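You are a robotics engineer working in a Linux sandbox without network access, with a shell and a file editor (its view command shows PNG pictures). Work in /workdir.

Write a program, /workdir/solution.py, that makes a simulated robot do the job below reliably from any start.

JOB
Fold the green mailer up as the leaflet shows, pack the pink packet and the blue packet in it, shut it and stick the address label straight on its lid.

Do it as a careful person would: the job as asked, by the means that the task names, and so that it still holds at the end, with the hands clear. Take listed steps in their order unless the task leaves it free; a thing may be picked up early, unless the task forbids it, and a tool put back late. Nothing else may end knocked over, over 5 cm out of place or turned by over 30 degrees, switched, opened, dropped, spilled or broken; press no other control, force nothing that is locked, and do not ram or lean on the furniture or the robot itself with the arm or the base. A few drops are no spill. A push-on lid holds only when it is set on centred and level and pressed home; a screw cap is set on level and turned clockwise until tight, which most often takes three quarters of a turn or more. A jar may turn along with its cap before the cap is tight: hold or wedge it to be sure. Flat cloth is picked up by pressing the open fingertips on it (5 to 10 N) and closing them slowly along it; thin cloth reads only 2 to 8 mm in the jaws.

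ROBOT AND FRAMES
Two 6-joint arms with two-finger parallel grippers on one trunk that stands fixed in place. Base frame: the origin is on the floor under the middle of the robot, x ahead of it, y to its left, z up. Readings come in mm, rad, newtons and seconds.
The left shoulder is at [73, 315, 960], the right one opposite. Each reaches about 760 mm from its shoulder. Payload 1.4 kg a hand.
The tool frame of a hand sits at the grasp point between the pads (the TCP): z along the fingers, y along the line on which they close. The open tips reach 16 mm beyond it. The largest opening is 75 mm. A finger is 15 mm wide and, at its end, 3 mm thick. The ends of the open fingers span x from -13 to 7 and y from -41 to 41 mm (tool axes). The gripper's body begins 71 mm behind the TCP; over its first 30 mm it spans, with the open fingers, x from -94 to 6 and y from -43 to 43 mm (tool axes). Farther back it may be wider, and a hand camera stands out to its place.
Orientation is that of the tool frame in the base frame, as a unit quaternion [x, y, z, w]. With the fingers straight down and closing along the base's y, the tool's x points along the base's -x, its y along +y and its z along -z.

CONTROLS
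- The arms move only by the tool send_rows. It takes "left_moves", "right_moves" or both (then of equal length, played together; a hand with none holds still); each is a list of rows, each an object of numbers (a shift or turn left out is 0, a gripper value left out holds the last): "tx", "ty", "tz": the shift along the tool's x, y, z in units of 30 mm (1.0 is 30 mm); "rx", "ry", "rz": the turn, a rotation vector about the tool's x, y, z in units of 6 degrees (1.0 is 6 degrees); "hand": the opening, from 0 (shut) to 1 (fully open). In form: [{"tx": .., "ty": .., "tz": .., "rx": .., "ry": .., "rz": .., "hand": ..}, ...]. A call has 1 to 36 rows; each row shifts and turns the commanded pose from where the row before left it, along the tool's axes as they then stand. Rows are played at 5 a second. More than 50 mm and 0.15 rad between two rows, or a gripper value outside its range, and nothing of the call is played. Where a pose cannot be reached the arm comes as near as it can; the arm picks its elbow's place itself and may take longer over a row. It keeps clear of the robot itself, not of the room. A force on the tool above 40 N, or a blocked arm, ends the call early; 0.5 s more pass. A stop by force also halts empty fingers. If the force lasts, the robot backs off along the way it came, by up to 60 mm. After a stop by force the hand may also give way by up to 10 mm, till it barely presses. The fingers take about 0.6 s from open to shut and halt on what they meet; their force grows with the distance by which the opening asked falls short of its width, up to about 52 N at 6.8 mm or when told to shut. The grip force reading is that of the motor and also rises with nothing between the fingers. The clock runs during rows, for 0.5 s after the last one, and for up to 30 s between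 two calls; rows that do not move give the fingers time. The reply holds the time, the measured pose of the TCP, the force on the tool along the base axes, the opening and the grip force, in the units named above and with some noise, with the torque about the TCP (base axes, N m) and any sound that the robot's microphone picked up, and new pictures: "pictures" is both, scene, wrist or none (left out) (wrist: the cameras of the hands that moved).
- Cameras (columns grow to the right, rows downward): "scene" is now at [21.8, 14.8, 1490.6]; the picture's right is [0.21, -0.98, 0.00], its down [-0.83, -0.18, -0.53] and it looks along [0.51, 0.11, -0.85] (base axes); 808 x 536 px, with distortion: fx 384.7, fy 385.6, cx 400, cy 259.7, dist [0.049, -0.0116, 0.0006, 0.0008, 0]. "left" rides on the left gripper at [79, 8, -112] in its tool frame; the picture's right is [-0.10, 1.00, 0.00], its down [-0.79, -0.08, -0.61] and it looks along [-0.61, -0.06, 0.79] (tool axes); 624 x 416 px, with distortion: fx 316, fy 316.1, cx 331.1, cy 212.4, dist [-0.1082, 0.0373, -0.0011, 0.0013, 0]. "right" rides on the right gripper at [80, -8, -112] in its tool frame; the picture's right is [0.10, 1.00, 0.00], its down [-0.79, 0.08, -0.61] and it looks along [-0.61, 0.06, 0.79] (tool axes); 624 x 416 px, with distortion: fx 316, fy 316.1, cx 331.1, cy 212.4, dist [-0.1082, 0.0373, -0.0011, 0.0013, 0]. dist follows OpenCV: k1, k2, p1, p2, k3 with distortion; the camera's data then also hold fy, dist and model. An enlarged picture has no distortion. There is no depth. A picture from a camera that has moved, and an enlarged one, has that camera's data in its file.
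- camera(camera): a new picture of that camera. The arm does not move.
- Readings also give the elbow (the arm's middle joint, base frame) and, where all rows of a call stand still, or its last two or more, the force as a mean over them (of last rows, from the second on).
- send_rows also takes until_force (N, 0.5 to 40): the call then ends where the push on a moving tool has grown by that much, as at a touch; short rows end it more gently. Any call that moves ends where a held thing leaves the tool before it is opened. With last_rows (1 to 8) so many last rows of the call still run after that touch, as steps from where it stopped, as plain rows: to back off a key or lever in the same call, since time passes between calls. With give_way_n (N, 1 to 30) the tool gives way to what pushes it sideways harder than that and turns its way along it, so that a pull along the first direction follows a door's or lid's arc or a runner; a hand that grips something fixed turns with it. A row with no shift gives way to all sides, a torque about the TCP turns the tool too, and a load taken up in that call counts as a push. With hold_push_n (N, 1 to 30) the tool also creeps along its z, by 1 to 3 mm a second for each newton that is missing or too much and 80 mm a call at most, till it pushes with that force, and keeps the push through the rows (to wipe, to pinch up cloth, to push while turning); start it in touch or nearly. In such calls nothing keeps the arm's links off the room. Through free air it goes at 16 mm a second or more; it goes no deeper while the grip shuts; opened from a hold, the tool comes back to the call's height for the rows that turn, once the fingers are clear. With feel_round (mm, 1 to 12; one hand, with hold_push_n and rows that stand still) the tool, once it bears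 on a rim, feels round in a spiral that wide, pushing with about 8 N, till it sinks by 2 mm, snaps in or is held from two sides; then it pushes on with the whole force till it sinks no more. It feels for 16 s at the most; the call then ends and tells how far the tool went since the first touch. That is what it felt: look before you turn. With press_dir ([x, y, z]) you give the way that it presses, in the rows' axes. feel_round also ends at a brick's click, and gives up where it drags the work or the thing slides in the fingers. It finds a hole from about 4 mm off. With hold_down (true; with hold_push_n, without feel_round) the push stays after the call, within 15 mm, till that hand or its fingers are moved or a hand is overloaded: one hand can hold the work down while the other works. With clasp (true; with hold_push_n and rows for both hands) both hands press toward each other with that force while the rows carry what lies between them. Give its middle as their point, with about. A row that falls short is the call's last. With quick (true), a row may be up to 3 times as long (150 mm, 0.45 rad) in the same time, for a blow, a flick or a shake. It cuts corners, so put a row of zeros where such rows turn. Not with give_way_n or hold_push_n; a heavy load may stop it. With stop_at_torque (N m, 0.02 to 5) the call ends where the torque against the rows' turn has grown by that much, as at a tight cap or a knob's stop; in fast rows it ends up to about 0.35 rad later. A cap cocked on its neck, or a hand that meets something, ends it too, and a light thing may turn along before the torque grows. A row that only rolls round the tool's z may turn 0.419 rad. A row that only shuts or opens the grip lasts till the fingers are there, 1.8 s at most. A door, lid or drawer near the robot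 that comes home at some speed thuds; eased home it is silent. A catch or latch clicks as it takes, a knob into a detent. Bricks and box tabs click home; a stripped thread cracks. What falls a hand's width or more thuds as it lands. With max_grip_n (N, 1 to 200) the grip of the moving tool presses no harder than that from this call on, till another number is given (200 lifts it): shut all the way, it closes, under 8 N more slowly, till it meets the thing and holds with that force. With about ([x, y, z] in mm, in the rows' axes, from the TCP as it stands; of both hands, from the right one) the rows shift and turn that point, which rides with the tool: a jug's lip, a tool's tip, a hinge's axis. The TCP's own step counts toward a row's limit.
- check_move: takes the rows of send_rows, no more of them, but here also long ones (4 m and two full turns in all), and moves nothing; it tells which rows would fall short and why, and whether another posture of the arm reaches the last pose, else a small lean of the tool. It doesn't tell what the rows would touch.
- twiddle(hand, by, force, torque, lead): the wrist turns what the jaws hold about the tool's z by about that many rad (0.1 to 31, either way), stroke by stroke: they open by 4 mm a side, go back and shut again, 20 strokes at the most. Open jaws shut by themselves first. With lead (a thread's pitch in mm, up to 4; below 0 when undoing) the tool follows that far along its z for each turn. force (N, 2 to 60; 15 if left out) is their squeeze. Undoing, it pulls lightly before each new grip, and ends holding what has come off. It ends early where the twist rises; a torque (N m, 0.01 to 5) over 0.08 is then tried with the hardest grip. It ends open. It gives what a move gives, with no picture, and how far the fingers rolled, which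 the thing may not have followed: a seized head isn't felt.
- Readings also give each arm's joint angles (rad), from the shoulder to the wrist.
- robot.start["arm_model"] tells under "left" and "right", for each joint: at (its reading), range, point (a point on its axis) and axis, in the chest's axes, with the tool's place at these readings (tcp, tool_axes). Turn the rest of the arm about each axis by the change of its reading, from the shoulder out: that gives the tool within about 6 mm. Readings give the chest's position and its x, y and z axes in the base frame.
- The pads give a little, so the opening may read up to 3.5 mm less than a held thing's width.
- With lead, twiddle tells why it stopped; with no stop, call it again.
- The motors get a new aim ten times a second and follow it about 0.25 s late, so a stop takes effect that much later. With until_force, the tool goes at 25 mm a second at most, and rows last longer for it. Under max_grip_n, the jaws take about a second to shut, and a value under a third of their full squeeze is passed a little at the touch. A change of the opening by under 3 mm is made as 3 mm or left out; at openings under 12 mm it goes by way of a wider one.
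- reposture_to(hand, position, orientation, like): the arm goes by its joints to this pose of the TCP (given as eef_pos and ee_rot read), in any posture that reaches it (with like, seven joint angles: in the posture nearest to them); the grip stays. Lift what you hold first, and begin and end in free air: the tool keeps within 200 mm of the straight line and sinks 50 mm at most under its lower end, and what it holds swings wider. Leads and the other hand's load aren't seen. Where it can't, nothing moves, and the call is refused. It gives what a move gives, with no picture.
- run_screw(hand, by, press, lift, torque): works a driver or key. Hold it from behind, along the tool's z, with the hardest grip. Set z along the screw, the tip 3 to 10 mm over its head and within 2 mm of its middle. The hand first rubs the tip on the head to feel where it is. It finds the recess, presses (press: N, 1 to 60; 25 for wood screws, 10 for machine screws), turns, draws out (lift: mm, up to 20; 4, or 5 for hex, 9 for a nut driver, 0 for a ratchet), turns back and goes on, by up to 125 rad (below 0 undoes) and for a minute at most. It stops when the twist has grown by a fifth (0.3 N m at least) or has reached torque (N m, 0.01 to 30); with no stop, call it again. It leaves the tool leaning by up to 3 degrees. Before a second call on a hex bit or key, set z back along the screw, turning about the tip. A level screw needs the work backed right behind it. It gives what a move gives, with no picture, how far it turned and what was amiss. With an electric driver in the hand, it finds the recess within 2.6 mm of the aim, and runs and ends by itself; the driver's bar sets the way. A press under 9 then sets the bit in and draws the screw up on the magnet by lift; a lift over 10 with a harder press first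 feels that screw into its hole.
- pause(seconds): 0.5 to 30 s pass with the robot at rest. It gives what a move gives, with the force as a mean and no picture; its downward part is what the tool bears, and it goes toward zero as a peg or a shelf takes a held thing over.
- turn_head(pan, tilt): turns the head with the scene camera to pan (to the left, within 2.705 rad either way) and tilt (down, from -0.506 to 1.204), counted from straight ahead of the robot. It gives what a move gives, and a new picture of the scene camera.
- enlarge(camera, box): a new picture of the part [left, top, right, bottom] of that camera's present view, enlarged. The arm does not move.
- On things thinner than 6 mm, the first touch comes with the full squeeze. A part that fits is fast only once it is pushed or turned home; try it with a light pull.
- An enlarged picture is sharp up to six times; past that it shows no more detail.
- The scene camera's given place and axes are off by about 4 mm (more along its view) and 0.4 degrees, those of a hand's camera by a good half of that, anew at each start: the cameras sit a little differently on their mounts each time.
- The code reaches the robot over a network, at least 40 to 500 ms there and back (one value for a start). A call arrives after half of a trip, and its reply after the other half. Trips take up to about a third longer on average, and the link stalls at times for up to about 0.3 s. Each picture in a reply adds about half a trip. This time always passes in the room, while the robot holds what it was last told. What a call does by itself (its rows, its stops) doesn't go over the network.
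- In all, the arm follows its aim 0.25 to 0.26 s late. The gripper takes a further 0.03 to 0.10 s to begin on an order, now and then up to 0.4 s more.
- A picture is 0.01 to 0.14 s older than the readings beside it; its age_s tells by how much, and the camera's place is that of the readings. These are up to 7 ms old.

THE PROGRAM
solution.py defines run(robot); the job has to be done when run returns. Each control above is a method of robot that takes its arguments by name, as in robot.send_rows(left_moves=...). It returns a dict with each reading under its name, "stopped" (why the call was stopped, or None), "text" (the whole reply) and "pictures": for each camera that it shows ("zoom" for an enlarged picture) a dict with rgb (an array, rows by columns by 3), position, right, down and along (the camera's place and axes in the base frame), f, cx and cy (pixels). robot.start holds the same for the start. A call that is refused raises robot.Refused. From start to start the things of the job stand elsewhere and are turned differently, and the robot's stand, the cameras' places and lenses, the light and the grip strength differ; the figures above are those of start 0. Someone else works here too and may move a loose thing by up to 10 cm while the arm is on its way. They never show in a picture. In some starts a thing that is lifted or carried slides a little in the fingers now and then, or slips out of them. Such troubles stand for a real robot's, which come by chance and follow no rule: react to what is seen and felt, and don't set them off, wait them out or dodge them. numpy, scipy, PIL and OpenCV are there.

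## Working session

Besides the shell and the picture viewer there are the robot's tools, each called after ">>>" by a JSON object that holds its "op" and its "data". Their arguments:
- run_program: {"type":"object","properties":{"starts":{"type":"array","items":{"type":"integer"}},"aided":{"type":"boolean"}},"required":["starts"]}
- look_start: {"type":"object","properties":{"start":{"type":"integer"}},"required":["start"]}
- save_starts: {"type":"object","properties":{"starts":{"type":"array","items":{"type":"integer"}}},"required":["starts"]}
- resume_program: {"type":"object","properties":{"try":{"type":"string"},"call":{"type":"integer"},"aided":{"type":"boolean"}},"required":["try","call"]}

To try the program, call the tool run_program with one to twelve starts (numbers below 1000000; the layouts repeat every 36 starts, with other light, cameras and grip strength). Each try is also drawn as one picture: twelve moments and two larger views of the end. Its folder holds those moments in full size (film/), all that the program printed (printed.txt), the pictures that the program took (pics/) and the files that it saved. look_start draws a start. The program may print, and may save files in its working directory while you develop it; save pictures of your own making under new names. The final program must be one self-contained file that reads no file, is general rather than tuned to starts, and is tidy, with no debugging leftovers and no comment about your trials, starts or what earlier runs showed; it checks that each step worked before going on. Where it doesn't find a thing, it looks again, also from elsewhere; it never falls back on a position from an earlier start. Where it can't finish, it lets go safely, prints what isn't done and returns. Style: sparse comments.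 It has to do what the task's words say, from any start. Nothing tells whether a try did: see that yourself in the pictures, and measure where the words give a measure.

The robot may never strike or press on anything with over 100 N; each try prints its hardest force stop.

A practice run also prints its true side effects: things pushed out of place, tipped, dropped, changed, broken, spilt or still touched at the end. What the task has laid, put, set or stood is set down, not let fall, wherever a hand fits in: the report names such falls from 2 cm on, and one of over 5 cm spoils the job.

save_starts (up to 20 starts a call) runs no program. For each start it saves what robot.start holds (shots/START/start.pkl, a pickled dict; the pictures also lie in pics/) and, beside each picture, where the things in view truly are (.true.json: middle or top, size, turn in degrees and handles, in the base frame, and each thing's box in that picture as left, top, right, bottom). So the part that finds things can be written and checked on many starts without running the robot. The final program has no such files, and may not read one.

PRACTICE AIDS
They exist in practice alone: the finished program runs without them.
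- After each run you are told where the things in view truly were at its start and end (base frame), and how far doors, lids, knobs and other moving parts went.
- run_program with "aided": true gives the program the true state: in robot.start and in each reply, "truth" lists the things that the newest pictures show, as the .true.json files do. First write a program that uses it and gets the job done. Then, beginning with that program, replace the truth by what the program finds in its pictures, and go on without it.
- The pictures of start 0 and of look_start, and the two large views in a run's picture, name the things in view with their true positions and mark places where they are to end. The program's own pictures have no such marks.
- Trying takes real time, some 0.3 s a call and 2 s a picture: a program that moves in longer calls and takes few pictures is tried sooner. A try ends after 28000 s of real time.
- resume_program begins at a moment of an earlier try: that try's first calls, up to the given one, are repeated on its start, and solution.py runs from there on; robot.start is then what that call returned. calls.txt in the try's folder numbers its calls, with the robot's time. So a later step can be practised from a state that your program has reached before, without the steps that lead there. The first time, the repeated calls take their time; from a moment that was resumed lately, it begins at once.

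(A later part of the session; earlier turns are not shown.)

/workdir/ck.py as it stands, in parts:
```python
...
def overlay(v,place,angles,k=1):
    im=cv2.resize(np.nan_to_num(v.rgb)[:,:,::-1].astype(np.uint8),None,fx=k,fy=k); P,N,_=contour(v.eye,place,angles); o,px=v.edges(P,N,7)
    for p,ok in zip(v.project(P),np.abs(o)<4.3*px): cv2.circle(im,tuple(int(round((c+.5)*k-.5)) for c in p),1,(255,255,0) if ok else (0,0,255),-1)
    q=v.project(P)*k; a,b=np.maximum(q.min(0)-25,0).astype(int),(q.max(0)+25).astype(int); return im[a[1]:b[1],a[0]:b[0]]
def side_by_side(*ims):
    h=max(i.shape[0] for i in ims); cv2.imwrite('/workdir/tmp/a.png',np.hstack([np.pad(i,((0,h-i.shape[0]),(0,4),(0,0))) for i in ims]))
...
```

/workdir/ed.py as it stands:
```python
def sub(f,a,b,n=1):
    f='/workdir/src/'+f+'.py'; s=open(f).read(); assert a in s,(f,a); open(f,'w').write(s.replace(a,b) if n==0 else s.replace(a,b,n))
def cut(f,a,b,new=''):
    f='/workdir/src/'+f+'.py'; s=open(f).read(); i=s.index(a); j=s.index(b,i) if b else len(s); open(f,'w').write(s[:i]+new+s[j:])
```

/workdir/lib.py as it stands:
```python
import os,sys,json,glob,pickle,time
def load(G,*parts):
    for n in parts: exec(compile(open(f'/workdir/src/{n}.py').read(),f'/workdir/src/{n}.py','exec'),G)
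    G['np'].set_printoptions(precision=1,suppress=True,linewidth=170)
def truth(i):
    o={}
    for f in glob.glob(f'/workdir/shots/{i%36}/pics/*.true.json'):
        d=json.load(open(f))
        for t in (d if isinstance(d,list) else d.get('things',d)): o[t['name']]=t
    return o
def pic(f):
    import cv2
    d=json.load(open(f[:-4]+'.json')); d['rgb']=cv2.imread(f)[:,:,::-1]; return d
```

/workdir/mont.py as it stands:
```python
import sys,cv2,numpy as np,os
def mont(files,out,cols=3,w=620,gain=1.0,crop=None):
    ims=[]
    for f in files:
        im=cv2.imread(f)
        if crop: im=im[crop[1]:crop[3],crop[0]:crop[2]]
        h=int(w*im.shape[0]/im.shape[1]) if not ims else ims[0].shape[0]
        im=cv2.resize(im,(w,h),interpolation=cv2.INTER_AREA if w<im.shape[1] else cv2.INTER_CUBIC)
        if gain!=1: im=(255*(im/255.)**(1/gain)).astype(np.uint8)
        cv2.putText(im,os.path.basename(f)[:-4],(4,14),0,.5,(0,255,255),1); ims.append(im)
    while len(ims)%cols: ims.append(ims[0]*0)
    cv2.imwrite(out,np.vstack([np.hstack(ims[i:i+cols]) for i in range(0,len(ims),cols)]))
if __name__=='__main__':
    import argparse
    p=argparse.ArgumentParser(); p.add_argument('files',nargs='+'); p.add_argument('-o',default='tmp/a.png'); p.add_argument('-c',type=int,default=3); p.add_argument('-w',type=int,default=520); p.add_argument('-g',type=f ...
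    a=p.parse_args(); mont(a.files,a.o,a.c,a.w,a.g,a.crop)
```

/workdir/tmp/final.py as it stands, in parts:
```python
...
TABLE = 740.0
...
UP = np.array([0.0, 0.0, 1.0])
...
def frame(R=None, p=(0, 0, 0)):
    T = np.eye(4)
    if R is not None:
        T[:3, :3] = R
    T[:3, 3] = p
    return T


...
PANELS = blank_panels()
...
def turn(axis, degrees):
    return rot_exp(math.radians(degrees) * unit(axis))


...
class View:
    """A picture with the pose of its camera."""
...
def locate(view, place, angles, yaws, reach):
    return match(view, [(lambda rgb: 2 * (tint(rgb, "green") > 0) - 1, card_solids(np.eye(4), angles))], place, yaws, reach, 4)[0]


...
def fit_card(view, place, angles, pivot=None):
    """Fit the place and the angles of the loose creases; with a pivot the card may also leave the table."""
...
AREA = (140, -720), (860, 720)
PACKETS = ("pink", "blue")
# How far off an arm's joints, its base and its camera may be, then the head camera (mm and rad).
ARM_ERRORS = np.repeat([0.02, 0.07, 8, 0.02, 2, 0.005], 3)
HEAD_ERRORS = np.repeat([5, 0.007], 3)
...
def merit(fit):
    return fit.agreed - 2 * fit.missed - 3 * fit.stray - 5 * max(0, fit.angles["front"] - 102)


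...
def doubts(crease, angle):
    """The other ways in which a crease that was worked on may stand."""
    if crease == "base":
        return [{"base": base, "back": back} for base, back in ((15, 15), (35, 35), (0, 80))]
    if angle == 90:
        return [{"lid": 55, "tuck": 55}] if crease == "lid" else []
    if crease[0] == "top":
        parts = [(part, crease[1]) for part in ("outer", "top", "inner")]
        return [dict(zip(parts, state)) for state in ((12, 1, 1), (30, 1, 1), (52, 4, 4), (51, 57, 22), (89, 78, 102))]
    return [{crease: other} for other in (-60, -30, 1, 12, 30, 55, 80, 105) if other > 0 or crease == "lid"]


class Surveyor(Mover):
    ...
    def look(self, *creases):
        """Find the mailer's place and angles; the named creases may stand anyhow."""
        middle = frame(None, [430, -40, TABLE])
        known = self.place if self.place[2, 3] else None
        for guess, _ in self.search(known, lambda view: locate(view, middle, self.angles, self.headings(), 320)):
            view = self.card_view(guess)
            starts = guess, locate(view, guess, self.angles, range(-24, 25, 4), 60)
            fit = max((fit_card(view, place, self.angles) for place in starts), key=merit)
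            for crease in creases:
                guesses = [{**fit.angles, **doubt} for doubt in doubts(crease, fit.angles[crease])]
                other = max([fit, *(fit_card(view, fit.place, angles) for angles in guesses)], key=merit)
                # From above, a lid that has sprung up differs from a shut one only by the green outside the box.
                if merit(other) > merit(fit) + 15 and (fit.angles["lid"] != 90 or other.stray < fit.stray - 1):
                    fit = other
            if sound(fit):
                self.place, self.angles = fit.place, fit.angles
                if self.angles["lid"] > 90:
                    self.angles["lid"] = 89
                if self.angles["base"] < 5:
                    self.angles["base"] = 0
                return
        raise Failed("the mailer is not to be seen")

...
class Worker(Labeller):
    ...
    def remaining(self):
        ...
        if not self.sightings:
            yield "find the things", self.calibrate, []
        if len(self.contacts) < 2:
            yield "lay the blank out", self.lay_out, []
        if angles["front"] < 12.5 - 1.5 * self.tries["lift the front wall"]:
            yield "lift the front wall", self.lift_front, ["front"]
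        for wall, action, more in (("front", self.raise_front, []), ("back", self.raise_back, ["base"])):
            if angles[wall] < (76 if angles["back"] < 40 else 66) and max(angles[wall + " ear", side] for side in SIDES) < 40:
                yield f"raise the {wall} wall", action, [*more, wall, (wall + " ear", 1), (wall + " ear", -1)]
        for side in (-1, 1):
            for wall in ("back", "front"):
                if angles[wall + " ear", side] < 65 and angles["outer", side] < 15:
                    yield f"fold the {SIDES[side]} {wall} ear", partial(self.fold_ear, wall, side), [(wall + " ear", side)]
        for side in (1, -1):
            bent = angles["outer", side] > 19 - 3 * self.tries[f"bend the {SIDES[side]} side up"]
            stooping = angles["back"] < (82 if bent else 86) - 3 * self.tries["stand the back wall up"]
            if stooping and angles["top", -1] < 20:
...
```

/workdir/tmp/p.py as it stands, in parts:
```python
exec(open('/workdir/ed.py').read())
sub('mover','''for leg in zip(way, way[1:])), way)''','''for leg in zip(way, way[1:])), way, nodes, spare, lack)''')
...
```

View /workdir/tmp/a.png

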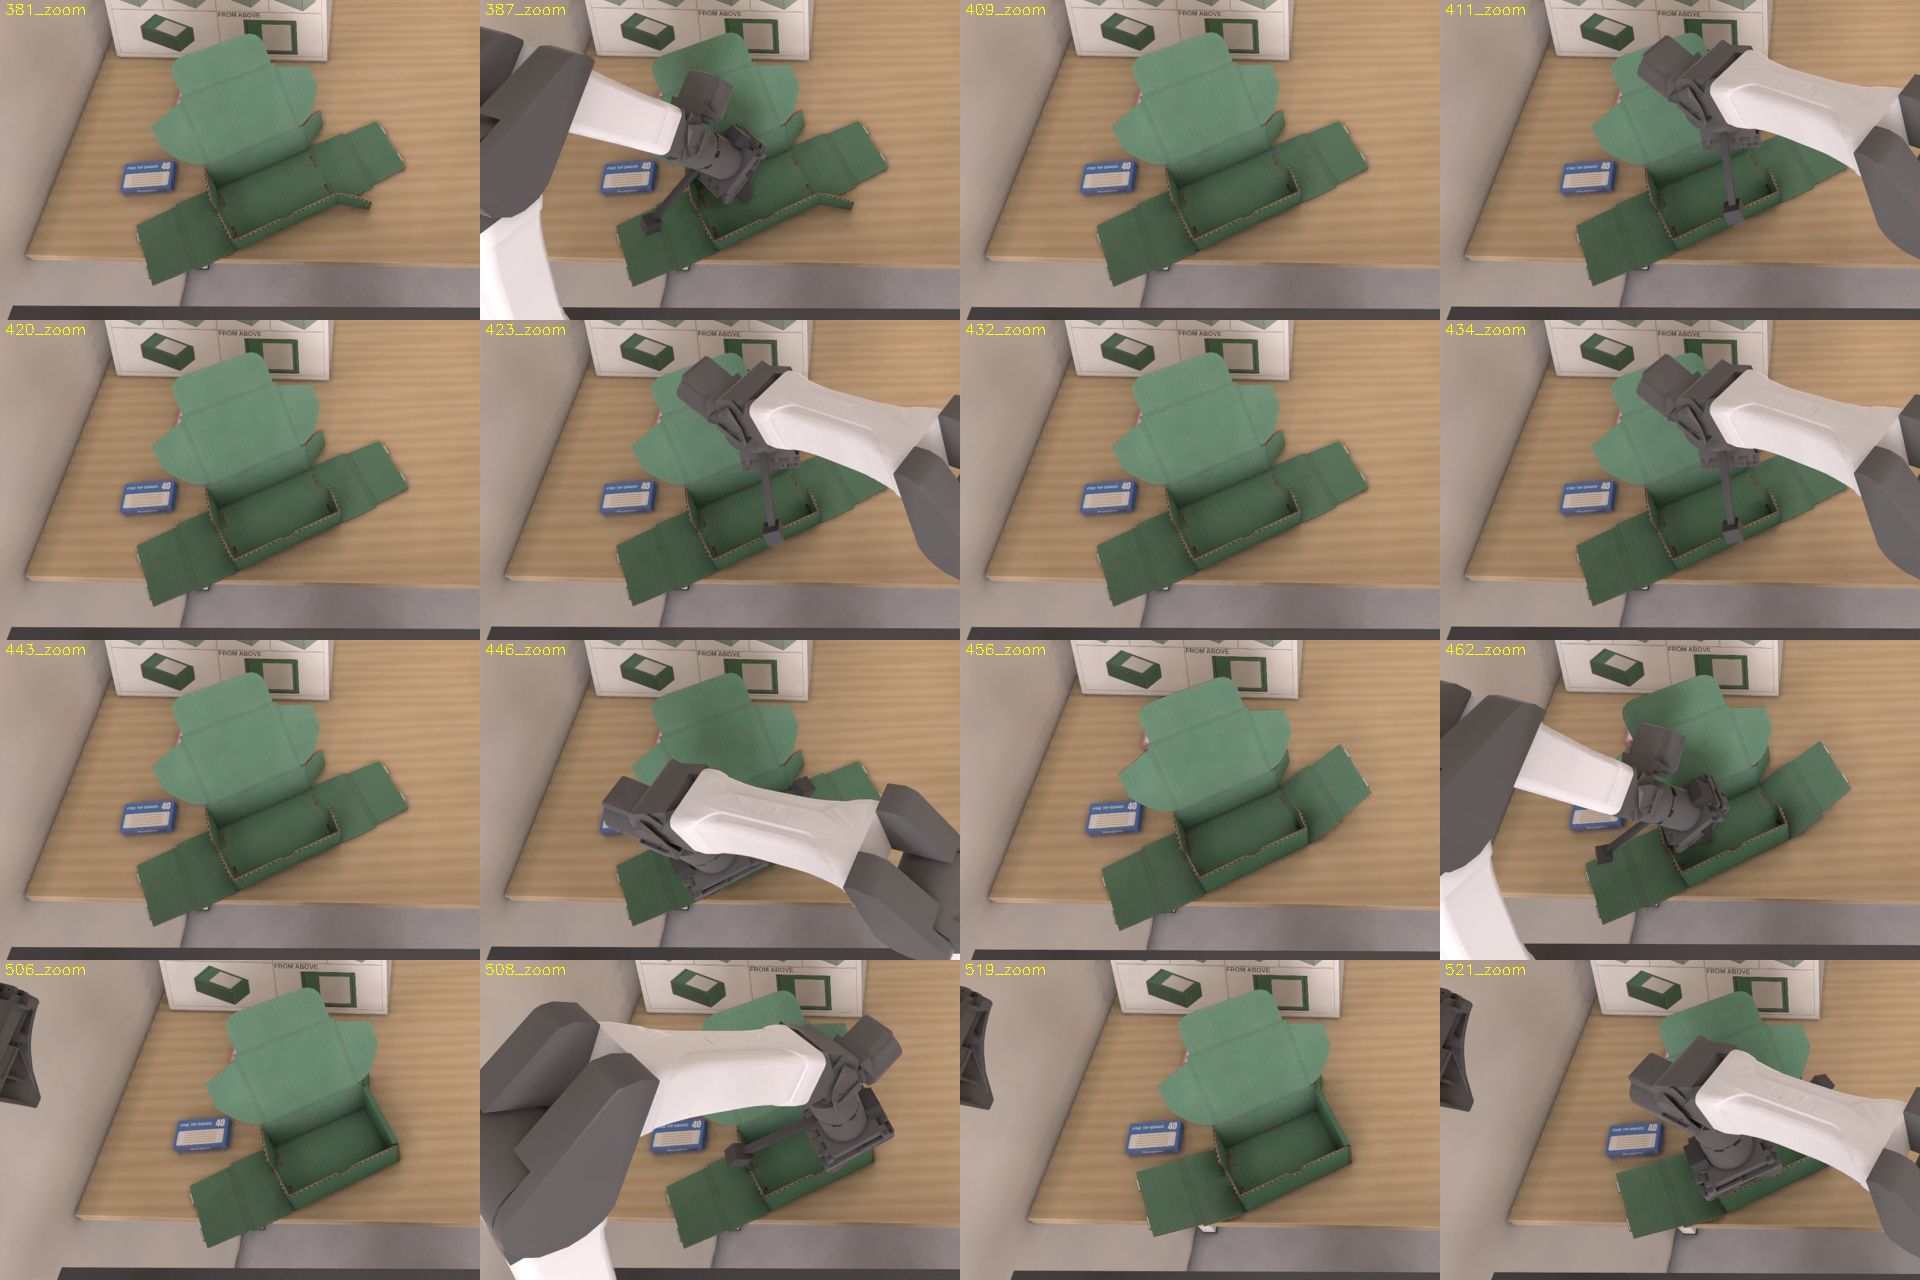

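```bash
cd /workdir && cat src/sight.py && cat ck.py
```

```text
def tint(rgb, colour):
    """Above zero where a pixel has the colour."""
    r, g, b = np.moveaxis(rgb, -1, 0)
    excess, least = {"green": (g - np.maximum(r, b), 0.11), "blue": (b - np.maximum(r, g), 0.16),
                     "pink": (np.minimum((r + b) / 2 - g, r - b), 0.13)}[colour]
    return excess / ((r + g + b) / 3 + 15) - least


class Chart:
    """A level grid of points, to which pictures are mapped."""

    def __init__(self, low, high, pitch, height=TABLE):
        self.low, self.pitch, self.height = np.array(low[:2], float), pitch, height
        x, y = np.meshgrid(*(np.arange(a, b, pitch) for a, b in zip(self.low, high)))
        self.points = np.dstack([x, y, np.full(x.shape, height)])

    def cells(self, points):
        return (np.asarray(points)[..., :2] - self.low) / self.pitch

    def shadow(self, solids, eye):
        """The cells that these convex solids hide from the eye."""
        mask = np.zeros(self.points.shape[:2], np.uint8)
        for points in solids:
            cast = eye + (points - eye) * (self.height - eye[2]) / np.minimum(points[:, 2:] - eye[2], -1)
            cv2.fillConvexPoly(mask, cv2.convexHull((8 * self.cells(cast)).astype(np.int32)), 1, shift=3)
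        return mask > 0

    def patches(self, mask, least):
        """The points of each connected patch of at least that area, the largest first."""
        _, index = cv2.connectedComponents(mask.astype(np.uint8), connectivity=4)
        areas = np.bincount(index.ravel()) * self.pitch ** 2
        return [self.points[index == i, :2].astype(np.float32) for i in np.argsort(-areas) if i and areas[i] > least]


class View:
    """A picture with the pose of its camera."""

    def __init__(self, picture, correction):
        axes = Rotation.from_matrix(np.transpose([picture[axis] for axis in ("right", "down", "along")])).as_matrix()
        self.pose = correction @ frame(axes, picture["position"])
        self.eye = self.pose[:3, 3]
        self.focus, self.centre = np.array([picture["f"], picture.get("fy", picture["f"])]), (picture["cx"], picture["cy"])
        self.lens = picture.get("dist", np.zeros(5))
        self.rgb = cv2.GaussianBlur(np.float32(picture["rgb"]), (0, 0), 0.7)

    def project(self, points):
        local = apply(inverse(self.pose), points)
        x, y = np.moveaxis(np.clip(local[..., :2] / np.maximum(local[..., 2:], 1), -1.5, 1.5), -1, 0)
        r, (k1, k2, p1, p2) = x * x + y * y, self.lens[:4]
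        scale = 1 + r * (k1 + k2 * r) + 2 * (p1 * y + p2 * x)
        return np.float32(np.stack([x * scale + p2 * r, y * scale + p1 * r], -1) * self.focus + self.centre)

    def sample(self, points):
        """The colours at a grid of points; not a number where they are hidden or out of view."""
        return cv2.remap(self.rgb, self.project(points), None, cv2.INTER_LINEAR, borderValue=[np.nan] * 3)

    def covered(self, solids):
        mask = np.zeros(self.rgb.shape[:2], np.uint8)
        for points in solids:
            if ((points - self.eye) @ self.pose[:3, 2]).min() > 30:
                cv2.fillConvexPoly(mask, cv2.convexHull(self.project(points).astype(np.int32)), 1)
        return cv2.dilate(mask, np.ones((11, 11))) > 0

    def hide(self, solids):
        self.rgb[self.covered(solids)] = np.nan

    @cached_property
    def green(self):
        return tint(self.rgb, "green") > 0

    def pixel_size(self, points):
        return (points - self.eye) @ self.pose[:3, 2] / self.focus[0]

    def edges(self, points, normals, reach):
        """How far along each normal the green ends, sought within `reach` steps, and the length of a step there."""
        pixel = np.maximum(self.pixel_size(points), 0.8)
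        steps = np.arange(-reach, reach + 1.0)
        green = tint(self.sample(points[:, None] + (normals * pixel[:, None])[:, None] * steps[:, None]), "green")
        inner, outer = green[:, :-1], green[:, 1:]
        found = np.where((inner > 0) & (outer <= 0), steps[:-1] + inner / np.maximum(inner - outer, 1e-6), np.inf)
        return found[np.arange(len(found)), np.abs(found).argmin(1)] * pixel, pixel


def panel_rim(name):
    """Points round a panel, the way out at each, and whether the edge is a cut one."""
    outline = np.array(PANELS[name][3], np.float32)
    sense = np.sign(cv2.contourArea(outline, True))
    rim = [(*point, *unit([q[1] - p[1], p[0] - q[0]]) * sense)
           for p, q in zip(outline, np.roll(outline, -1, 0)) for point in strung(p, q, 4.5)[1:-1]]
    points, out = np.hsplit(np.array(rim), 2)
    cut = [all(cv2.pointPolygonTest(np.float32(panel[3]), tuple(p), False) < 0 for panel in PANELS.values()) for p in points + out]
    return np.c_[points, np.zeros(len(rim))], np.c_[out, np.zeros(len(rim))], np.array(cut)


RIMS = {name: panel_rim(name) for name in PANELS}
BOUNDS = {name: ConvexHull(panel[3]).equations for name, panel in PANELS.items()}


def hangs_from(name, crease):
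    return name is not None and (name == crease or hangs_from(PANELS[name][0], crease))


def card_solids(place, angles):
    return [apply(place @ T, [(u, v, CARD / 2) for u, v in PANELS[name][3]]) for name, T in folded(angles).items()]


def first_hit(eye, points, poses):
    """Where the ray to each point meets the card, as a share of the way to the point."""
    nearest = np.full(len(points), np.inf)
    for name, T in poses.items():
        start = apply(inverse(T), eye)
        rays = apply(inverse(T), points) - start
        share = (CARD * (start[2] > 0) - start[2]) / rays[:, 2]
        inside = ((start + share[:, None] * rays)[:, :2] @ BOUNDS[name][:, :2].T + BOUNDS[name][:, 2]).max(1) < 0.3
        nearest = np.where(inside & (share > 0), np.minimum(nearest, share), nearest)
    return nearest


def contour(eye, place, angles):
    """Where the eye sees the green of the card end: the points, their normals and their panels' numbers."""
    poses, rows = {name: place @ T for name, T in folded(angles).items()}, []
    for number, (name, T) in enumerate(poses.items()):
        points, out, cut = RIMS[name]
        points, out = apply(T, points + CARD * UP * (apply(inverse(T), eye)[2] > 0)), out @ T[:3, :3].T
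        rays = unit(points - eye)
        across = np.cross(rays, np.cross(T[:3, 2], out))
        normals = unit(across)
        facing = (normals * out).sum(1) * (np.linalg.norm(across, axis=1) > 0.5)
        brown = cut & ((rays * out).sum(1) < -0.7)
        rows.append(np.c_[points, normals * np.sign(facing)[:, None], brown, np.full(len(cut), number)][np.abs(facing) > 0.06])
    rows = np.concatenate(rows)
    behind = first_hit(eye, rows[:, :3] + 3.5 * rows[:, 3:6], poses)
    rows = rows[np.isinf(behind) | ((rows[:, 6] > 0) & (behind > 1.01))]
    return rows[:, :3], rows[:, 3:6], rows[:, 7].astype(int)


def match(view, clues, pose, yaws, reach, pitch):
    """The pose near this one, turned by one of the yaws, in which each clue's solids cover the most evidence; and its score."""
    corners = apply(pose, np.concatenate([solid for _, solids in clues for solid in solids]))
    middle, radius = pose[:3, 3], np.linalg.norm(corners - pose[:3, 3], axis=1).max() + np.ptp(corners[:, 2])
    wide, close = (Chart(middle - r, middle + r, pitch, middle[2]) for r in (radius + reach, radius))
    colours = view.sample(wide.points)
    seen = [cv2.GaussianBlur(np.float32(evidence(colours)) * np.isfinite(colours[..., 0]), (0, 0), 1.5) for evidence, _ in clues]
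    found = []
    for yaw in yaws:
        turned = tipped(middle, UP, yaw) @ pose
        masks = np.float32([close.shadow([apply(turned, solid) for solid in solids], view.eye) for _, solids in clues])
        _, score, _, cell = cv2.minMaxLoc(sum(cv2.matchTemplate(*pair, cv2.TM_CCORR) for pair in zip(seen, masks)))
        found.append((score, shifted(turned, [*(pitch * np.array(cell) - reach), 0]), score / masks.sum()))
    return max(found, key=lambda f: f[0])[1:]


def locate(view, place, angles, yaws, reach):
    return match(view, [(lambda rgb: 2 * (tint(rgb, "green") > 0) - 1, card_solids(np.eye(4), angles))], place, yaws, reach, 4)[0]


# `agreed` and `missed` count the visible points of the contour that do and do not lie on an edge in the picture;
# `stray` is the green area (cm2) that the fit leaves unexplained.
Fit = namedtuple("Fit", "place angles information agreed missed stray")


def fit_card(view, place, angles, pivot=None):
    """Fit the place and the angles of the loose creases; with a pivot the card may also leave the table."""
    loose = [name for name, angle in angles.items() if angle % 90]
    hangs = np.array([[hangs_from(name, crease) for crease in loose] for name in PANELS])
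    lying = 1e-5 if pivot is None else 1
    prior = np.r_[30, 30, 30 * lying, 0.2 * lying, 0.2 * lying, 0.2, [0.08] * len(loose)] ** -2.0
    middle, angles, total = place[:3, 3] if pivot is None else pivot, dict(angles), np.zeros(len(prior))
    for reach in (30, 24, 18, 13, 9, 7, 7) + (() if pivot is None else (5, 4, 4)):
        points, normals, panels = contour(view.eye, place, angles)
        if not len(points):
            return Fit(place, angles, np.diag(prior), 0, 0, math.inf)
        offsets, pixel = view.edges(points, normals, reach)
        hinges = [(np.cross(place[:3, :3] @ axis, points - apply(place, point)) * normals).sum(1)
                  for point, axis in (crease_line(name, angles) for name in loose)]
        slopes = np.c_[normals, np.cross(points - middle, normals), np.reshape(hinges, (-1, len(points))).T * hangs[panels]]
        found, step = np.isfinite(offsets), np.zeros(len(prior))
        slopes, wanted = slopes[found] / pixel[found, None], offsets[found] / pixel[found]
        for _ in range(5):
            weighted = slopes.T / (1 + ((wanted - slopes @ step) * 4 / reach) ** 2)
            information = weighted @ slopes + np.diag(prior)
            step = np.linalg.solve(information, weighted @ wanted - prior * total)
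        total += step
        place = nudge(step, middle) @ place
        angles.update({name: angles[name] + math.degrees(change) for name, change in zip(loose, step[6:])})
    seen, close = np.isfinite(view.sample(points[None])[0, :, 0]), np.abs(offsets) < 0.62 * reach * pixel
    stray = (view.green & ~view.covered(card_solids(place, angles))).sum() * view.pixel_size(points).mean() ** 2 / 100
    return Fit(place, angles, information, (seen & close).sum(), (seen & ~close).sum(), stray)


def reshaped(mask, how, cells):
    return cv2.morphologyEx(np.uint8(mask), how, cv2.getStructuringElement(cv2.MORPH_ELLIPSE, (cells, cells))) > 0


def packet_clues(colour):
    return [(lambda rgb: 3 * (tint(rgb, colour) > 0), [PACKET])]


def grey(rgb, wood):
    """The brightness of what has no colour, relative to the table's."""
    red, green, blue = np.moveaxis(rgb / wood, -1, 0)
    return np.where((blue > 1.35 * red) & (blue > 1.2 * green) & (green > red), red, np.nan)


def label_clues(wood):
    margin = [block(x, y, [0]) for x, y in (((-58, 58), (46, 92)), ((-58, -50), (-12, 46)), ((50, 58), (-12, 46)))]
    return [(lambda rgb: 2 * reshaped(grey(rgb, wood) > 0.9, cv2.MORPH_CLOSE, 5) - 1, [LABEL]),
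            (lambda rgb: 3 * (grey(rgb, wood) < 0.8) - 1, margin)]


def wood_colour(view):
    colours = view.sample(Chart((300, -350), (600, 350), 8).points)
    warmth = colours[..., 0] / (colours[..., 2] + 5)
    return np.median(colours[warmth > 0.9 * np.nanpercentile(warmth, 90)], axis=0)


def wooden(rgb, wood):
    shade = rgb / wood
    level = shade.mean(-1, keepdims=True)
    return ((np.abs(shade - level) < 0.09 * level) & (level > 0.4)).all(-1)


def find_table(view, wood):
    """The corner of the room in which the table stands, with x toward the wall behind and y toward the one on the left."""
    chart = Chart((100, -700), (1100, 800), 4)
    points = chart.points[reshaped(wooden(view.sample(chart.points), wood), cv2.MORPH_OPEN, 5)]

    def edge(values):
        values = np.sort(values)
        rank = np.arange(len(values))
        scores = rank - np.searchsorted(values, values - 12) - 0.3 * rank[::-1]
        return scores.max(), values[scores.argmax()]

    found = [(R, *map(edge, (points @ R).T[:2])) for R in (turn(UP, yaw) for yaw in np.arange(-12.25, 12.5, 0.5))]
    R, (_, x), (_, y) = max(found, key=lambda f: f[1][0] + f[2][0])
    return frame(R, R @ [x, y, TABLE])


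def find_others(view, wood, table, known):
    """Solids round whatever else stands on the table. What hides the table's far edge is tall and leans back."""
    chart = Chart((100, -800), (1000, 750), 4)
    colours, (x, y, _) = view.sample(chart.points), np.moveaxis(apply(inverse(table), chart.points), -1, 0)
    explained = wooden(colours, wood) | reshaped(chart.shadow(known, view.eye), cv2.MORPH_DILATE, 9) | np.isnan(colours[..., 0])
    mask = reshaped((15 - DEPTH < x) & (x < -25) & (y < -25) & ~explained, cv2.MORPH_OPEN, 5)
    for points in chart.patches(mask, 900):
        foot = cv2.approxPolyDP(cv2.convexHull(points), 4, True)[:, 0]
        foot = np.c_[foot, np.full(len(foot), TABLE)]
        tall = apply(inverse(table), foot)[:, 0].max() > -60
        yield np.r_[foot - 50 * UP, foot, foot + (table[:3, :3] @ [70, 0, 270] if tall else 35 * UP)]
"""exec-able: B(run,start,ck) gives the worker of a checkpoint"""
import sys,os; sys.path.insert(0,'/workdir')
os.environ['OMP_NUM_THREADS']=os.environ['OPENBLAS_NUM_THREADS']='1'
from lib import load,truth,pic
load(globals(),*'core blank shape plan sight mover survey pack arrange fold lid label main dev3'.split())
log=print; UNTIL=None; LIMIT=1e9
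class _R: start=None; Refused=Exception
def B(run,start,ck): return restore(_R(),f'/workdir/runs/{run:03d}_start{start}/ck_{ck}.pkl')
def zoom_of(run,start,snap):
    """the program's picture that a snap was drawn on"""
    import glob
    d=f'/workdir/runs/{run:03d}_start{start}'; s=cv2.imread(glob.glob(f'{d}/s{snap:03d}_*')[0]); best=None
    from PIL import Image
    for f in sorted(glob.glob(d+'/pics/*.png')):
        if Image.open(f).size==s.shape[1::-1]:
            e=np.abs(cv2.GaussianBlur(cv2.imread(f),(0,0),.7)[::3,::3].astype(int)-s[::3,::3]).mean()
            if best is None or e<best[0]: best=e,f
    return pic(best[1])
def overlay(v,place,angles,k=1):
    im=cv2.resize(np.nan_to_num(v.rgb)[:,:,::-1].astype(np.uint8),None,fx=k,fy=k); P,N,_=contour(v.eye,place,angles); o,px=v.edges(P,N,7)
    for p,ok in zip(v.project(P),np.abs(o)<4.3*px): cv2.circle(im,tuple(int(round((c+.5)*k-.5)) for c in p),1,(255,255,0) if ok else (0,0,255),-1)
    q=v.project(P)*k; a,b=np.maximum(q.min(0)-25,0).astype(int),(q.max(0)+25).astype(int); return im[a[1]:b[1],a[0]:b[0]]
def side_by_side(*ims):
    h=max(i.shape[0] for i in ims); cv2.imwrite('/workdir/tmp/a.png',np.hstack([np.pad(i,((0,h-i.shape[0]),(0,4),(0,0))) for i in ims]))
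def hand_pic(b,arm,run,start,snap):
    """a hand's picture as a View; sets the arm's joints from it"""
    p=zoom_of(run,start,snap); s=pickle.load(open(f'/workdir/shots/{start%36}/start.pkl','rb')); n=arm.name
    cam=inverse(frame(Rotation.from_quat(s[n+'_ee_rot']).as_matrix(),s[n+'_eef_pos']))@View(s['pictures'][n],np.eye(4)).pose
    arm.read=View(p,np.eye(4)).pose@inverse(cam); arm.q=arm.aim=arm.joints_for(arm.read); arm.lead=np.zeros(6)
    return View(p,arm.pose@arm.mount@inverse(arm.read))
```

```bash
cd /workdir && cat > tmp/r460.py <<'E'
exec(open('/workdir/ck.py').read())
P='/workdir/runs/108_start460/pics/'
angles={n:0 for n in PANELS}
angles.update({'front':88,('front ear',1):-30,('front ear',-1):-30,'back':92,'lid':-22,('back ear',1):-22,('back ear',-1):-22})
v=View(pic(P+'277_zoom.png'),np.eye(4))
place=locate(v,frame(None,[430,-40,TABLE]),angles,range(0,360,6),320)
def show(f): return round(merit(f),1),f.agreed,f.missed,round(f.stray,1),{k:round(a) for k,a in f.angles.items() if a%90}
fit=fit_card(v,place,angles); fit=fit_card(v,fit.place,angles); print(show(fit))
for crease in ['base','back',('back ear',1),('back ear',-1)]:
    fs=[fit_card(v,fit.place,{**fit.angles,**d}) for d in doubts(crease,fit.angles[crease])]
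    print(crease,[(round(f.angles[crease]),round(merit(f))) for f in fs])
    o=max([fit,*fs],key=merit)
    if merit(o)>merit(fit)+15: fit=o
print(show(fit))
ims=[overlay(v,fit.place,fit.angles)]
for n in (290,320,334,366,381,409):
    v=View(pic(P+f'{n}_zoom.png'),np.eye(4))
    a=dict(fit.angles)
    if n==320: a['back ear',-1]=a['back']=82
    if n==366: a['front ear',-1]=a['front']=82
    if n==409: a['front ear',1]=a['front']=82
    place=locate(v,fit.place,a,range(-60,61,4),320)
    fit=fit_card(v,place,a); print(n,show(fit))
    fs=[fit_card(v,fit.place,{**fit.angles,('back ear',1):x}) for x in (-60,-30,1,12,30,55,80,105)]
    print('   ',[(round(f.angles['back ear',1]),round(merit(f))) for f in fs])
    if n<335: ims.append(overlay(v,fit.place,fit.angles))
side_by_side(*ims)
E
python3 tmp/r460.py
```

```text
(np.float64(364.3), np.int64(438), np.int64(4), np.float64(21.9), {'front': 91, 'back': 94, 'lid': -35, ('front ear', 1): -37, ('back ear', 1): -45, ('front ear', -1): -40, ('back ear', -1): -45})
base [(2, -398), (26, -970), (0, 353)]
back [(11, -424), (38, -359), (97, 164), (99, 244), (94, 353), (94, 353)]
('back ear', 1) [(1, 306), (27, 325), (33, 329), (43, 322), (115, 347), (117, 350)]
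('back ear', -1) [(22, 310), (23, 297), (27, 297), (42, 294), (80, 311), (86, 304)]
(np.float64(364.3), np.int64(438), np.int64(4), np.float64(21.9), {'front': 91, 'back': 94, 'lid': -35, ('front ear', 1): -37, ('back ear', 1): -45, ('front ear', -1): -40, ('back ear', -1): -45})
290 (np.float64(315.9), np.int64(432), np.int64(9), np.float64(32.7), {'front': 90, 'back': 90, 'lid': -36, ('front ear', 1): -35, ('back ear', 1): -48, ('front ear', -1): -40, ('back ear', -1): -46})
    [(-48, 316), (-48, 320), (28, 265), (29, 265), (33, 266), (45, 266), (72, 261), (105, 244)]
320 (np.float64(329.5), np.int64(442), np.int64(11), np.float64(30.2), {'front': 90, 'back': 84, 'lid': -39, ('front ear', 1): -35, ('back ear', 1): -47, ('front ear', -1): -40, ('back ear', -1): 83})
    [(-47, 329), (-47, 329), (0, 255), (31, 265), (38, 269), (53, 267), (66, 271), (99, 230)]
334 (np.float64(316.6), np.int64(452), np.int64(2), np.float64(43.8), {'front': 89, 'back': 84, 'lid': -40, ('front ear', 1): -35, ('back ear', 1): -46, ('front ear', -1): -40, ('back ear', -1): 83})
    [(-47, 317), (-46, 317), (-46, 317), (35, 247), (38, 250), (48, 248), (85, 232), (105, 203)]
366 (np.float64(309.8), np.int64(444), np.int64(2), np.float64(43.4), {'front': 81, 'back': 84, 'lid': -39, ('front ear', 1): -36, ('back ear', 1): -47, ('front ear', -1): 91, ('back ear', -1): 83})
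    [(-47, 308), (-46, 308), (-46, 311), (35, 239), (39, 243), (48, 240), (84, 225), (105, 196)]
381 (np.float64(345.2), np.int64(451), np.int64(7), np.float64(30.6), {'front': 80, 'back': 82, 'lid': -39, ('front ear', 1): -36, ('back ear', 1): -40, ('front ear', -1): 89, ('back ear', -1): 83})
    [(-41, 345), (-40, 345), (-40, 341), (11, 273), (42, 277), (50, 277), (79, 271), (105, 256)]
409 (np.float64(324.9), np.int64(435), np.int64(9), np.float64(30.7), {'front': 82, 'back': 82, 'lid': -39, ('front ear', 1): 90, ('back ear', 1): -40, ('front ear', -1): 92, ('back ear', -1): 83})
    [(-41, 325), (-40, 325), (-40, 324), (11, 253), (42, 257), (51, 257), (80, 250), (105, 238)]
```

View /workdir/tmp/a.png

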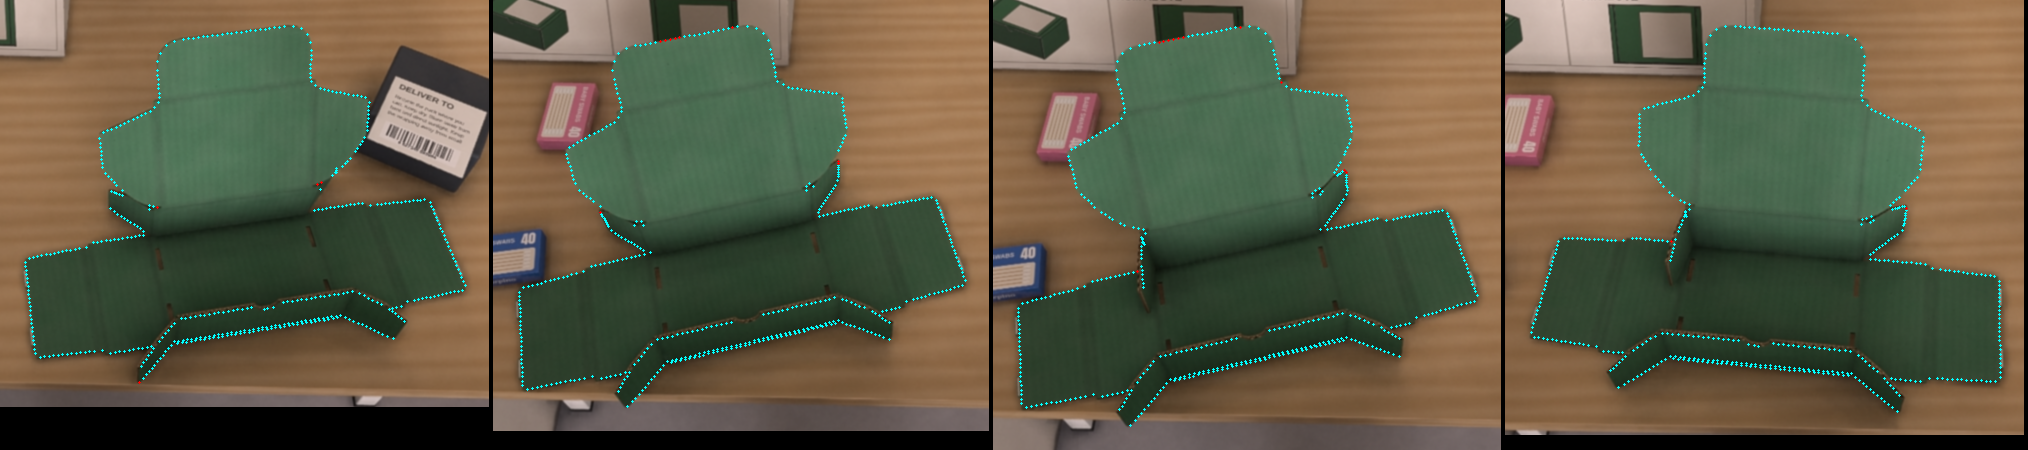

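```bash
cd /workdir && nproc && cat > tmp/ears.py <<'E'
exec(open('/workdir/ck.py').read())
import glob
from multiprocessing import Pool
ORDER=[('back ear',-1),('front ear',-1),('back ear',1),('front ear',1)]
def one(d):
    zs=sorted(glob.glob(d+'/pics/*_zoom.png'),key=lambda f:int(os.path.basename(f).split('_')[0]))
    calls=[l.split() for l in open(d+'/calls.txt') if l[0].isdigit()]
    n=0;t0=0;folds=[]
    for c in calls:
        t=float(c[1])
        if c[3]=='enlarge': n+=1
        if c[3]=='pause' and 6<t-t0<7.6: folds.append(n)
        t0=t
    out=[]
    a={n:0 for n in PANELS}
    a.update({'front':88,('front ear',1):-35,('front ear',-1):-35,'back':91,'lid':-35,('back ear',1):-44,('back ear',-1):-44})
    def look(f,a):
        v=View(pic(f),np.eye(4))
        place=locate(v,frame(turn(UP,-90),[430,-40,TABLE]),a,range(-60,61,6),320)
        place=fit_card(v,place,a).place
        return v,fit_card(v,place,a)
    for ear,n in zip(ORDER,folds):
        row=[]
        for f,truly in ((zs[n-2],0),(zs[n],1)):
            b={**a,ear:82,ear[0].split()[0]:82}
            v,fit=look(f,b)
            fs=[fit_card(v,fit.place,{**fit.angles,ear:x}) for x in (-60,-30,1,12,30,55,80,105)]
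            best=max([fit,*fs],key=merit); ch=best if merit(best)>merit(fit)+15 else fit
            lo=max([merit(x) for x in fs if x.angles[ear]<65]); hi=max([merit(x) for x in fs if x.angles[ear]>=65] or [0])
            row.append(f"{'!' if (ch.angles[ear]>=65)!=truly else ' '}{ch.angles[ear]:4.0f} {lo-merit(fit):4.0f} {lo-hi:4.0f}")
        a=ch.angles
        out.append(' '.join(row))
    return os.path.basename(d)+' | '+' | '.join(out)
with Pool(4) as p:
    for r in p.imap(one,sorted(glob.glob('runs/10[158]_start*'))): print(r,flush=True)
E
time python3 tmp/ears.py
```

```text
2
101_start360 |   -15   84   84    82  -51  -52 |   -40   53   41    82   -4  -13 |   -13  107  102    75  -62  -66 |   -33   56   60    86   -7   -9
101_start361 |   -45   42   62    86  -42  -26 |   -25   46   49    83  -18  -18 |   -44   66   55    84  -13  -43 |   -25   56   56    91   -3   -3
101_start362 |   -43   61   60    85  -48  -50 |   -41   43   58    82  -18  -12 |   -43   65   62    84  -52  -52 |   -33   67   67    89   -6   -6
101_start365 |   -46   49   32    84  -33  -36 |   -34   52   52    87  -22  -22 |   -42   72   69    84  -50  -51 |   -33   49   41    82    8   -0
101_start366 |   -45   67   62    89  -40  -28 |   -32   62   50    88  -12  -12 |   -45   74   75    87  -37  -37 |   -32   68   63    90   -6   -4
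101_start369 |     2   78   55    85  -41  -42 |   -32   48   48    82  -11  -18 |   -39   58   69    83  -47  -53 |   -31   50   50    82   -9  -15
101_start370 |   -45   43   64    83  -53  -52 |   -31   50   59    82  -11  -17 |   -43   57   60    84  -53  -54 |   -32   66   63    87   -3   -6
101_start372 |   -46   51   50    86  -44  -45 |   -31   48   48    82  -11  -11 |   -45   56   54    83  -49  -49 |   -32   61   61    89   -6   -6
101_start374 |   -45   49   49    92  -69  -87 |   -31   64   41    83  -11   -6 |   -40  163  109    85  -40  -49 |   -30   69   61    84   -4   -8
101_start376 |   -47   45   27    84  -43  -43 |   -31   50   50    86   -5   -6 |   -41   86   84    88  -61  -61 |   -33   42   42    82   -9   -9
101_start377 |   -45   45   27    86  -42  -42 |   -37   49   49    89   -8   -8 |   -45   66   57    84  -46  -46 |   -37   58   58    90   -6   -6
101_start379 |   -46   62   43    83 -131  -46 |   -30  146   53    87   82   -9 |   -42   44   75    85   -7  -26 |   -30   63   63    80    7    4
105_start434 | 
105_start435 |   -47   59   38    86  -40  -41 |   -31   65   37    88   -7   -8 |   -45   71   66    84  -44  -44 |   -32   55   55    91  -17  -17
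105_start436 | 
105_start439 |   -47   53   53    84  -45  -45 |   -32   48   48    82  -11  -11 |   -44   82   64    87  -50  -50 |   -42   63   28    92   -2   -5
105_start440 |   -46   55   51    85  -37  -37 |   -31   65   41    89   -3   -3 |   -46   87   85    88  -63  -69 |   -31   61   61    91   -3   -3
105_start443 |   -46   49   40    82   -6   -6 |   -33   38   52    82  -20  -18 |   -46   76   53    86  -51  -51 |   -28   62   31    89   -6   -6
105_start445 |   -48   48   41    86  -40  -41 |   -29   51   35    82   -6   -6 |   -46   77   63    87  -42  -42 |   -31   60   60    90   -6   -6
105_start447 |   -48   55   52    85  -49  -49 |   -29   48   54    82  -11  -11 |   -44   71   62    84  -48  -48 |   -29   62   62    86   -6   -6
105_start448 |   -44   65   45    84  -39  -40 |   -30   51   52    88  -16  -15 |   -39   82   82    84  -41  -41 |   -32   44   42    82  -13  -11
105_start450 |   -44   69   64    85  -45  -43 |   -30   71   42    88   -6   -6 |   -39   77   79    84  -41  -41 |   -31   47   42    82   -4  -12
105_start452 |   -43   86   86    86  -40  -53 |   -28   62   39    82   -0   -6 |   -41   91   73    81  -60  -53 |   -29   51   37    81  -15  -22
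105_start453 |   -45   73   63    83  -36  -42 |   -38   64   42    87   -5   -6 |   -45   78   72    87  -51  -52 |   -38   46   48    82   -5  -12
108_start454 |   -44   55   55    82  -18  -17 |   -23   43   54    82  -17  -14 |   -41   62   62    84  -48  -53 |   -23   67   64    82   -9   -7
108_start455 |   -48   50   52    82  -35  -32 |   -34   49   49    82   -2   -9 |   -50   53   53    91  -64  -64 |   -34   76   43    96   -7   -7
108_start456 |   -45   67   66    82  -42  -42 |   -36   52   52    82   -9  -15 |   -45   83   81    85  -42  -42 |   -32   62   62    90   -6   -6
108_start457 |     1   80   59    85  -41  -41 |   -41   54   39    82   -6   -9 |   -46   73   60    83  -45  -45 |   -34   62   62    90   -6   -6
108_start458 |   -45   61   41    84  -35  -43 |   -40   53   53    82    0    0 |   -44   78   75    84  -42  -41 |   -33   64   62    87  -13  -18
108_start459 |   -44   48   47    82  -26  -32 |   -32   52   52    82  -14  -14 |   -39   94   92    85  -11  -13 |   -32   41   44    82  -12   -9
108_start460 |   -46   63   50    83  -42  -42 |   -39   70   42    91   -6   -7 |   -40   74   75 ! -40   71   69
108_start461 |   -46   64   46    83  -44  -44 |   -27   56   57    82   -7  -10 |   -44   86   74    84  -56  -45 |   -28   79   63    90   10   -6
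108_start462 |   -43   60   40    81  -36  -36 |   -29   53   53    82   -9   -9 |   -42   85   88    83  -45  -49 |   -29   60   60    89   -7   -7
108_start463 |   -47   53   29    84  -43  -43 |   -35   51   36    86   -6   -6 |   -43   99   99    84  -25  -26 |   -31   53   24    91   -6   -6
108_start464 |   -41   48   46    82  -25  -25 |   -30   52   46    83  -12  -12 |   -35   95   93    85  -66  -66 |   -33   41   41    82   -9   -9
108_start465 |   -45   53   32    84  -37  -37 |   -32   70   42    85   -6   -6 |   -38   92   86    85  -48  -48 |   -31   45   45    82   -9  -15
real	1m27.772s
user	2m45.726s
sys	0m1.452s
```

```bash
cd /workdir && cat > tmp/e.py <<'E'
exec(open('/workdir/ed.py').read())
sub('survey','''    if angle == 90:
        return [{"lid": 55''','''    if crease in EARS:
        return [{(crease, 1): other, (crease, -1): other} for other in (-45, -20, 1)]
    if angle == 90:
        return [{"lid": 55''')
sub('survey','''if other > 0 or crease == "lid"]''','''if other > 0 or crease == "lid" or crease[0] in EARS]''')
sub('survey','''    """The other ways in which a crease that was worked on may stand."""''','''    """The other ways in which a crease that was worked on, or a pair of ears that rose with their wall, may stand."""''')
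sub('survey','''PACKETS = ("pink", "blue")
''','''PACKETS = ("pink", "blue")
EARS = ("front ear", "back ear")
''')
sub('survey','doubts(crease, fit.angles[crease])','doubts(crease, fit.angles.get(crease))')
sub('main','''[*more, wall, (wall + " ear", 1), (wall + " ear", -1)]''','''[*more, wall, wall + " ear"]''')
E
python3 tmp/e.py; grep -n "EARS" src/*.py | head; cat src/label.py; cat runs/108_start459/printed.txt; P=runs/108_start459/pics; python3 mont.py $(ls $P/*.png | tail -12) -c 4 -w 480
```

```text
src/survey.py:3:EARS = ("front ear", "back ear")
src/survey.py:22:    if crease in EARS:
src/survey.py:29:    return [{crease: other} for other in (-60, -30, 1, 12, 30, 55, 80, 105) if other > 0 or crease == "lid" or crease[0] in EARS]
LABEL_SPOT = np.array([18.0, 1.5, 64.0])
LAYING = [(24, 23, 50), *PIN[1:]]


def label_grip(label, dip, camera, slant, droop=0.0):
    """Fingers on the label's near corner, bending it up by `dip`; the rest of it slopes by `droop`."""
    near = tipped([0, 46, 0], [-1, 0, 0], droop) @ tipped([0, -15, 0], [-1, 0, 0], dip - droop)
    return Touch(label @ near @ shifted(gripping(-33 * camera, -32, 90 - camera * slant, camera), -CARD / 2 * UP))


class Labeller(Closer):
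    label_hold = None
    label_laid = label_rubbed = False

    def rubbing(self, u, v, *lean):
        return Touch(self.place @ posed(leaning(*lean, -1), LABEL_SPOT + [u, v, 2]), force=-7 * UP, near=25)

    def laying(self, camera, slant, dip, *pin):
        laid = label_grip(self.place @ frame(None, LABEL_SPOT), dip, camera, slant)._replace(on=("lid", "tuck", "front"))
        return [self.stage({self.right: backed(laid, d, opening=12), self.left: self.rubbing(0, 5, *pin)})
                for d in (NONE, -35 * self.place[:3, 1] + 15 * UP)] + [self.stage({self.right: backed(laid, 90 * UP)})]

    def take_label(self):
        """Pinch the label's free corner, roll it off its backing and lift it."""
        right, label = self.right, self.find("label")

        def peeling(roll, lift, camera, slant, dip):
            move = label @ shifted(tipped([-camera * 17, 0, 0], [0, camera, 0], roll), [camera * lift / 5.4, 0, lift]) @ inverse(label)
            return {right: carried(label_grip(label, dip, camera, slant), move)}

        def stages(camera, slant, dip, *lay):
            around = label_grip(label, dip, camera, slant)._replace(opening=18 + dip)
            hands = {right: around}, {right: backed(around, -25 * label[:3, 1])}, peeling(16, 55, camera, slant, dip)
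            return [*map(self.stage, hands), *self.laying(camera, slant, *lay)]

        def still_there():
            points = apply(label, Chart((-44, -40), (45, 85), 4, 0).points)
            if wooden(self.view_round(points.reshape(-1, 3)).sample(points), self.wood).mean() > 0.025:
                raise Failed("the label was moved")

        self.furnish("label")
        camera, slant, dip, *_ = self.prepare("stick the label on", stages, [(30, -30, 55), (8, 6, 50), *LAYING], ways=[(-1,), (1,)])
        self.furnish()
        taken = label_grip(label, dip, camera, slant)
        self.approach(right, backed(taken, NONE, opening=14 + dip), -25 * label[:3, 1], still_there)
        self.snap("around", "right")
        for roll, pull in ((16, 3), (22, 6), (30, 9)):
            rolled, lifted = (peeling(roll, lift, camera, slant, dip) for lift in (0, 16))
            self.glide({right: taken}, rolled, {right: lifted[right]._replace(force=pull * UP)}, lifted, rows=5, max_grip_n=200)
            self.settle(right, tries=2)
            self.snap("peeled", "right")
            self.noted("peel", right.miss(), right.force)
            if right.miss()[2] < 8:
                break
        else:
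            self.glide({right: taken})
            self.leave(right, -40 * label[:3, 1], 14 + dip)
            raise Failed("the label does not come off the feeder")
        self.label_hold = camera, slant
        with suppress(Failed):
            self.glide(peeling(roll, 55, camera, slant, dip), step=6)
            self.glide({right: label_grip(shifted(label, 90 * UP), dip, camera, slant, dip)})

    def lay_label(self):
        """Set the label's far edge on the lid, lower the rest, and hold it down while the fingers come away."""
        left, right = self.arms
        dip, *pin = self.plan("lay the label", partial(self.laying, *self.label_hold), LAYING)

        def over(height, droop=dip):
            return {right: label_grip(self.place @ frame(None, LABEL_SPOT + height * UP), dip, *self.label_hold, droop)}

        self.travel(right, over(60)[right], 60)
        if self.label_at(self.loose["label"]) is not None:
            self.label_hold = None
            raise Failed("the label stayed on the feeder")
        self.glance()
        self.glide(over(20))
        self.settle(right)
        self.snap("over")
        self.glide(*[over(0, droop) for droop in np.linspace(dip, 1, 7)], step=3)
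        self.settle(right)
        self.snap("laid")
        self.press({left: self.rubbing(0, 5, *pin)})
        self.label_laid = True
        del self.loose["label"]
        self.leave(right, -35 * self.place[:3, 1] + 15 * UP, 12)
        self.snap("freed")
        self.rest(right)
        self.leave(left, 30 * UP)

    def label_at(self, guess):
        view, clues = self.view_round(guess[None, :3, 3], 100), label_clues(self.wood)[:1]
        pose, score = match(view, clues, guess, np.arange(-20, 20, 0.5), 24, 1.5)
        self.noted("find", "label at", view, pose, score)
        return pose if score > 0.5 else None

    def rub_label(self):
        spot = self.place @ frame(None, LABEL_SPOT)
        label = self.label_at(spot)
        if label is None:
            self.label_hold = self.label_laid = None
            raise Failed("the label is not on the lid")
        off = inverse(spot) @ label
        dabs = apply(off, [(u, v, 0) for u in (-33, 0, 33) for v in (-31, 0, 31)])[:, :2]
        lean = self.prepare("rub the label down", lambda *s: [self.stage({self.left: self.rubbing(*at, *s)}) for at in dabs[::2]], PIN[1:])
        touches = [self.rubbing(*dab, *lean) for dab in dabs]
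        self.travel(self.left, backed(touches[0], 30 * UP))
        strokes = [(backed(dab, 10 * UP), backed(dab, NONE), dab, dab, backed(dab, 10 * UP)) for dab in touches]
        self.glide(*[{self.left: touch} for stroke in strokes for touch in stroke], rows=2)
        self.label_rubbed = True
        self.noted("label", off[:3, 3], heading(off))
        if abs(heading(off)) > 5:
            print(f"The label is {abs(heading(off)):.0f} degrees askew.")
Could not stick the label on: the right arm was stopped on its way.
```

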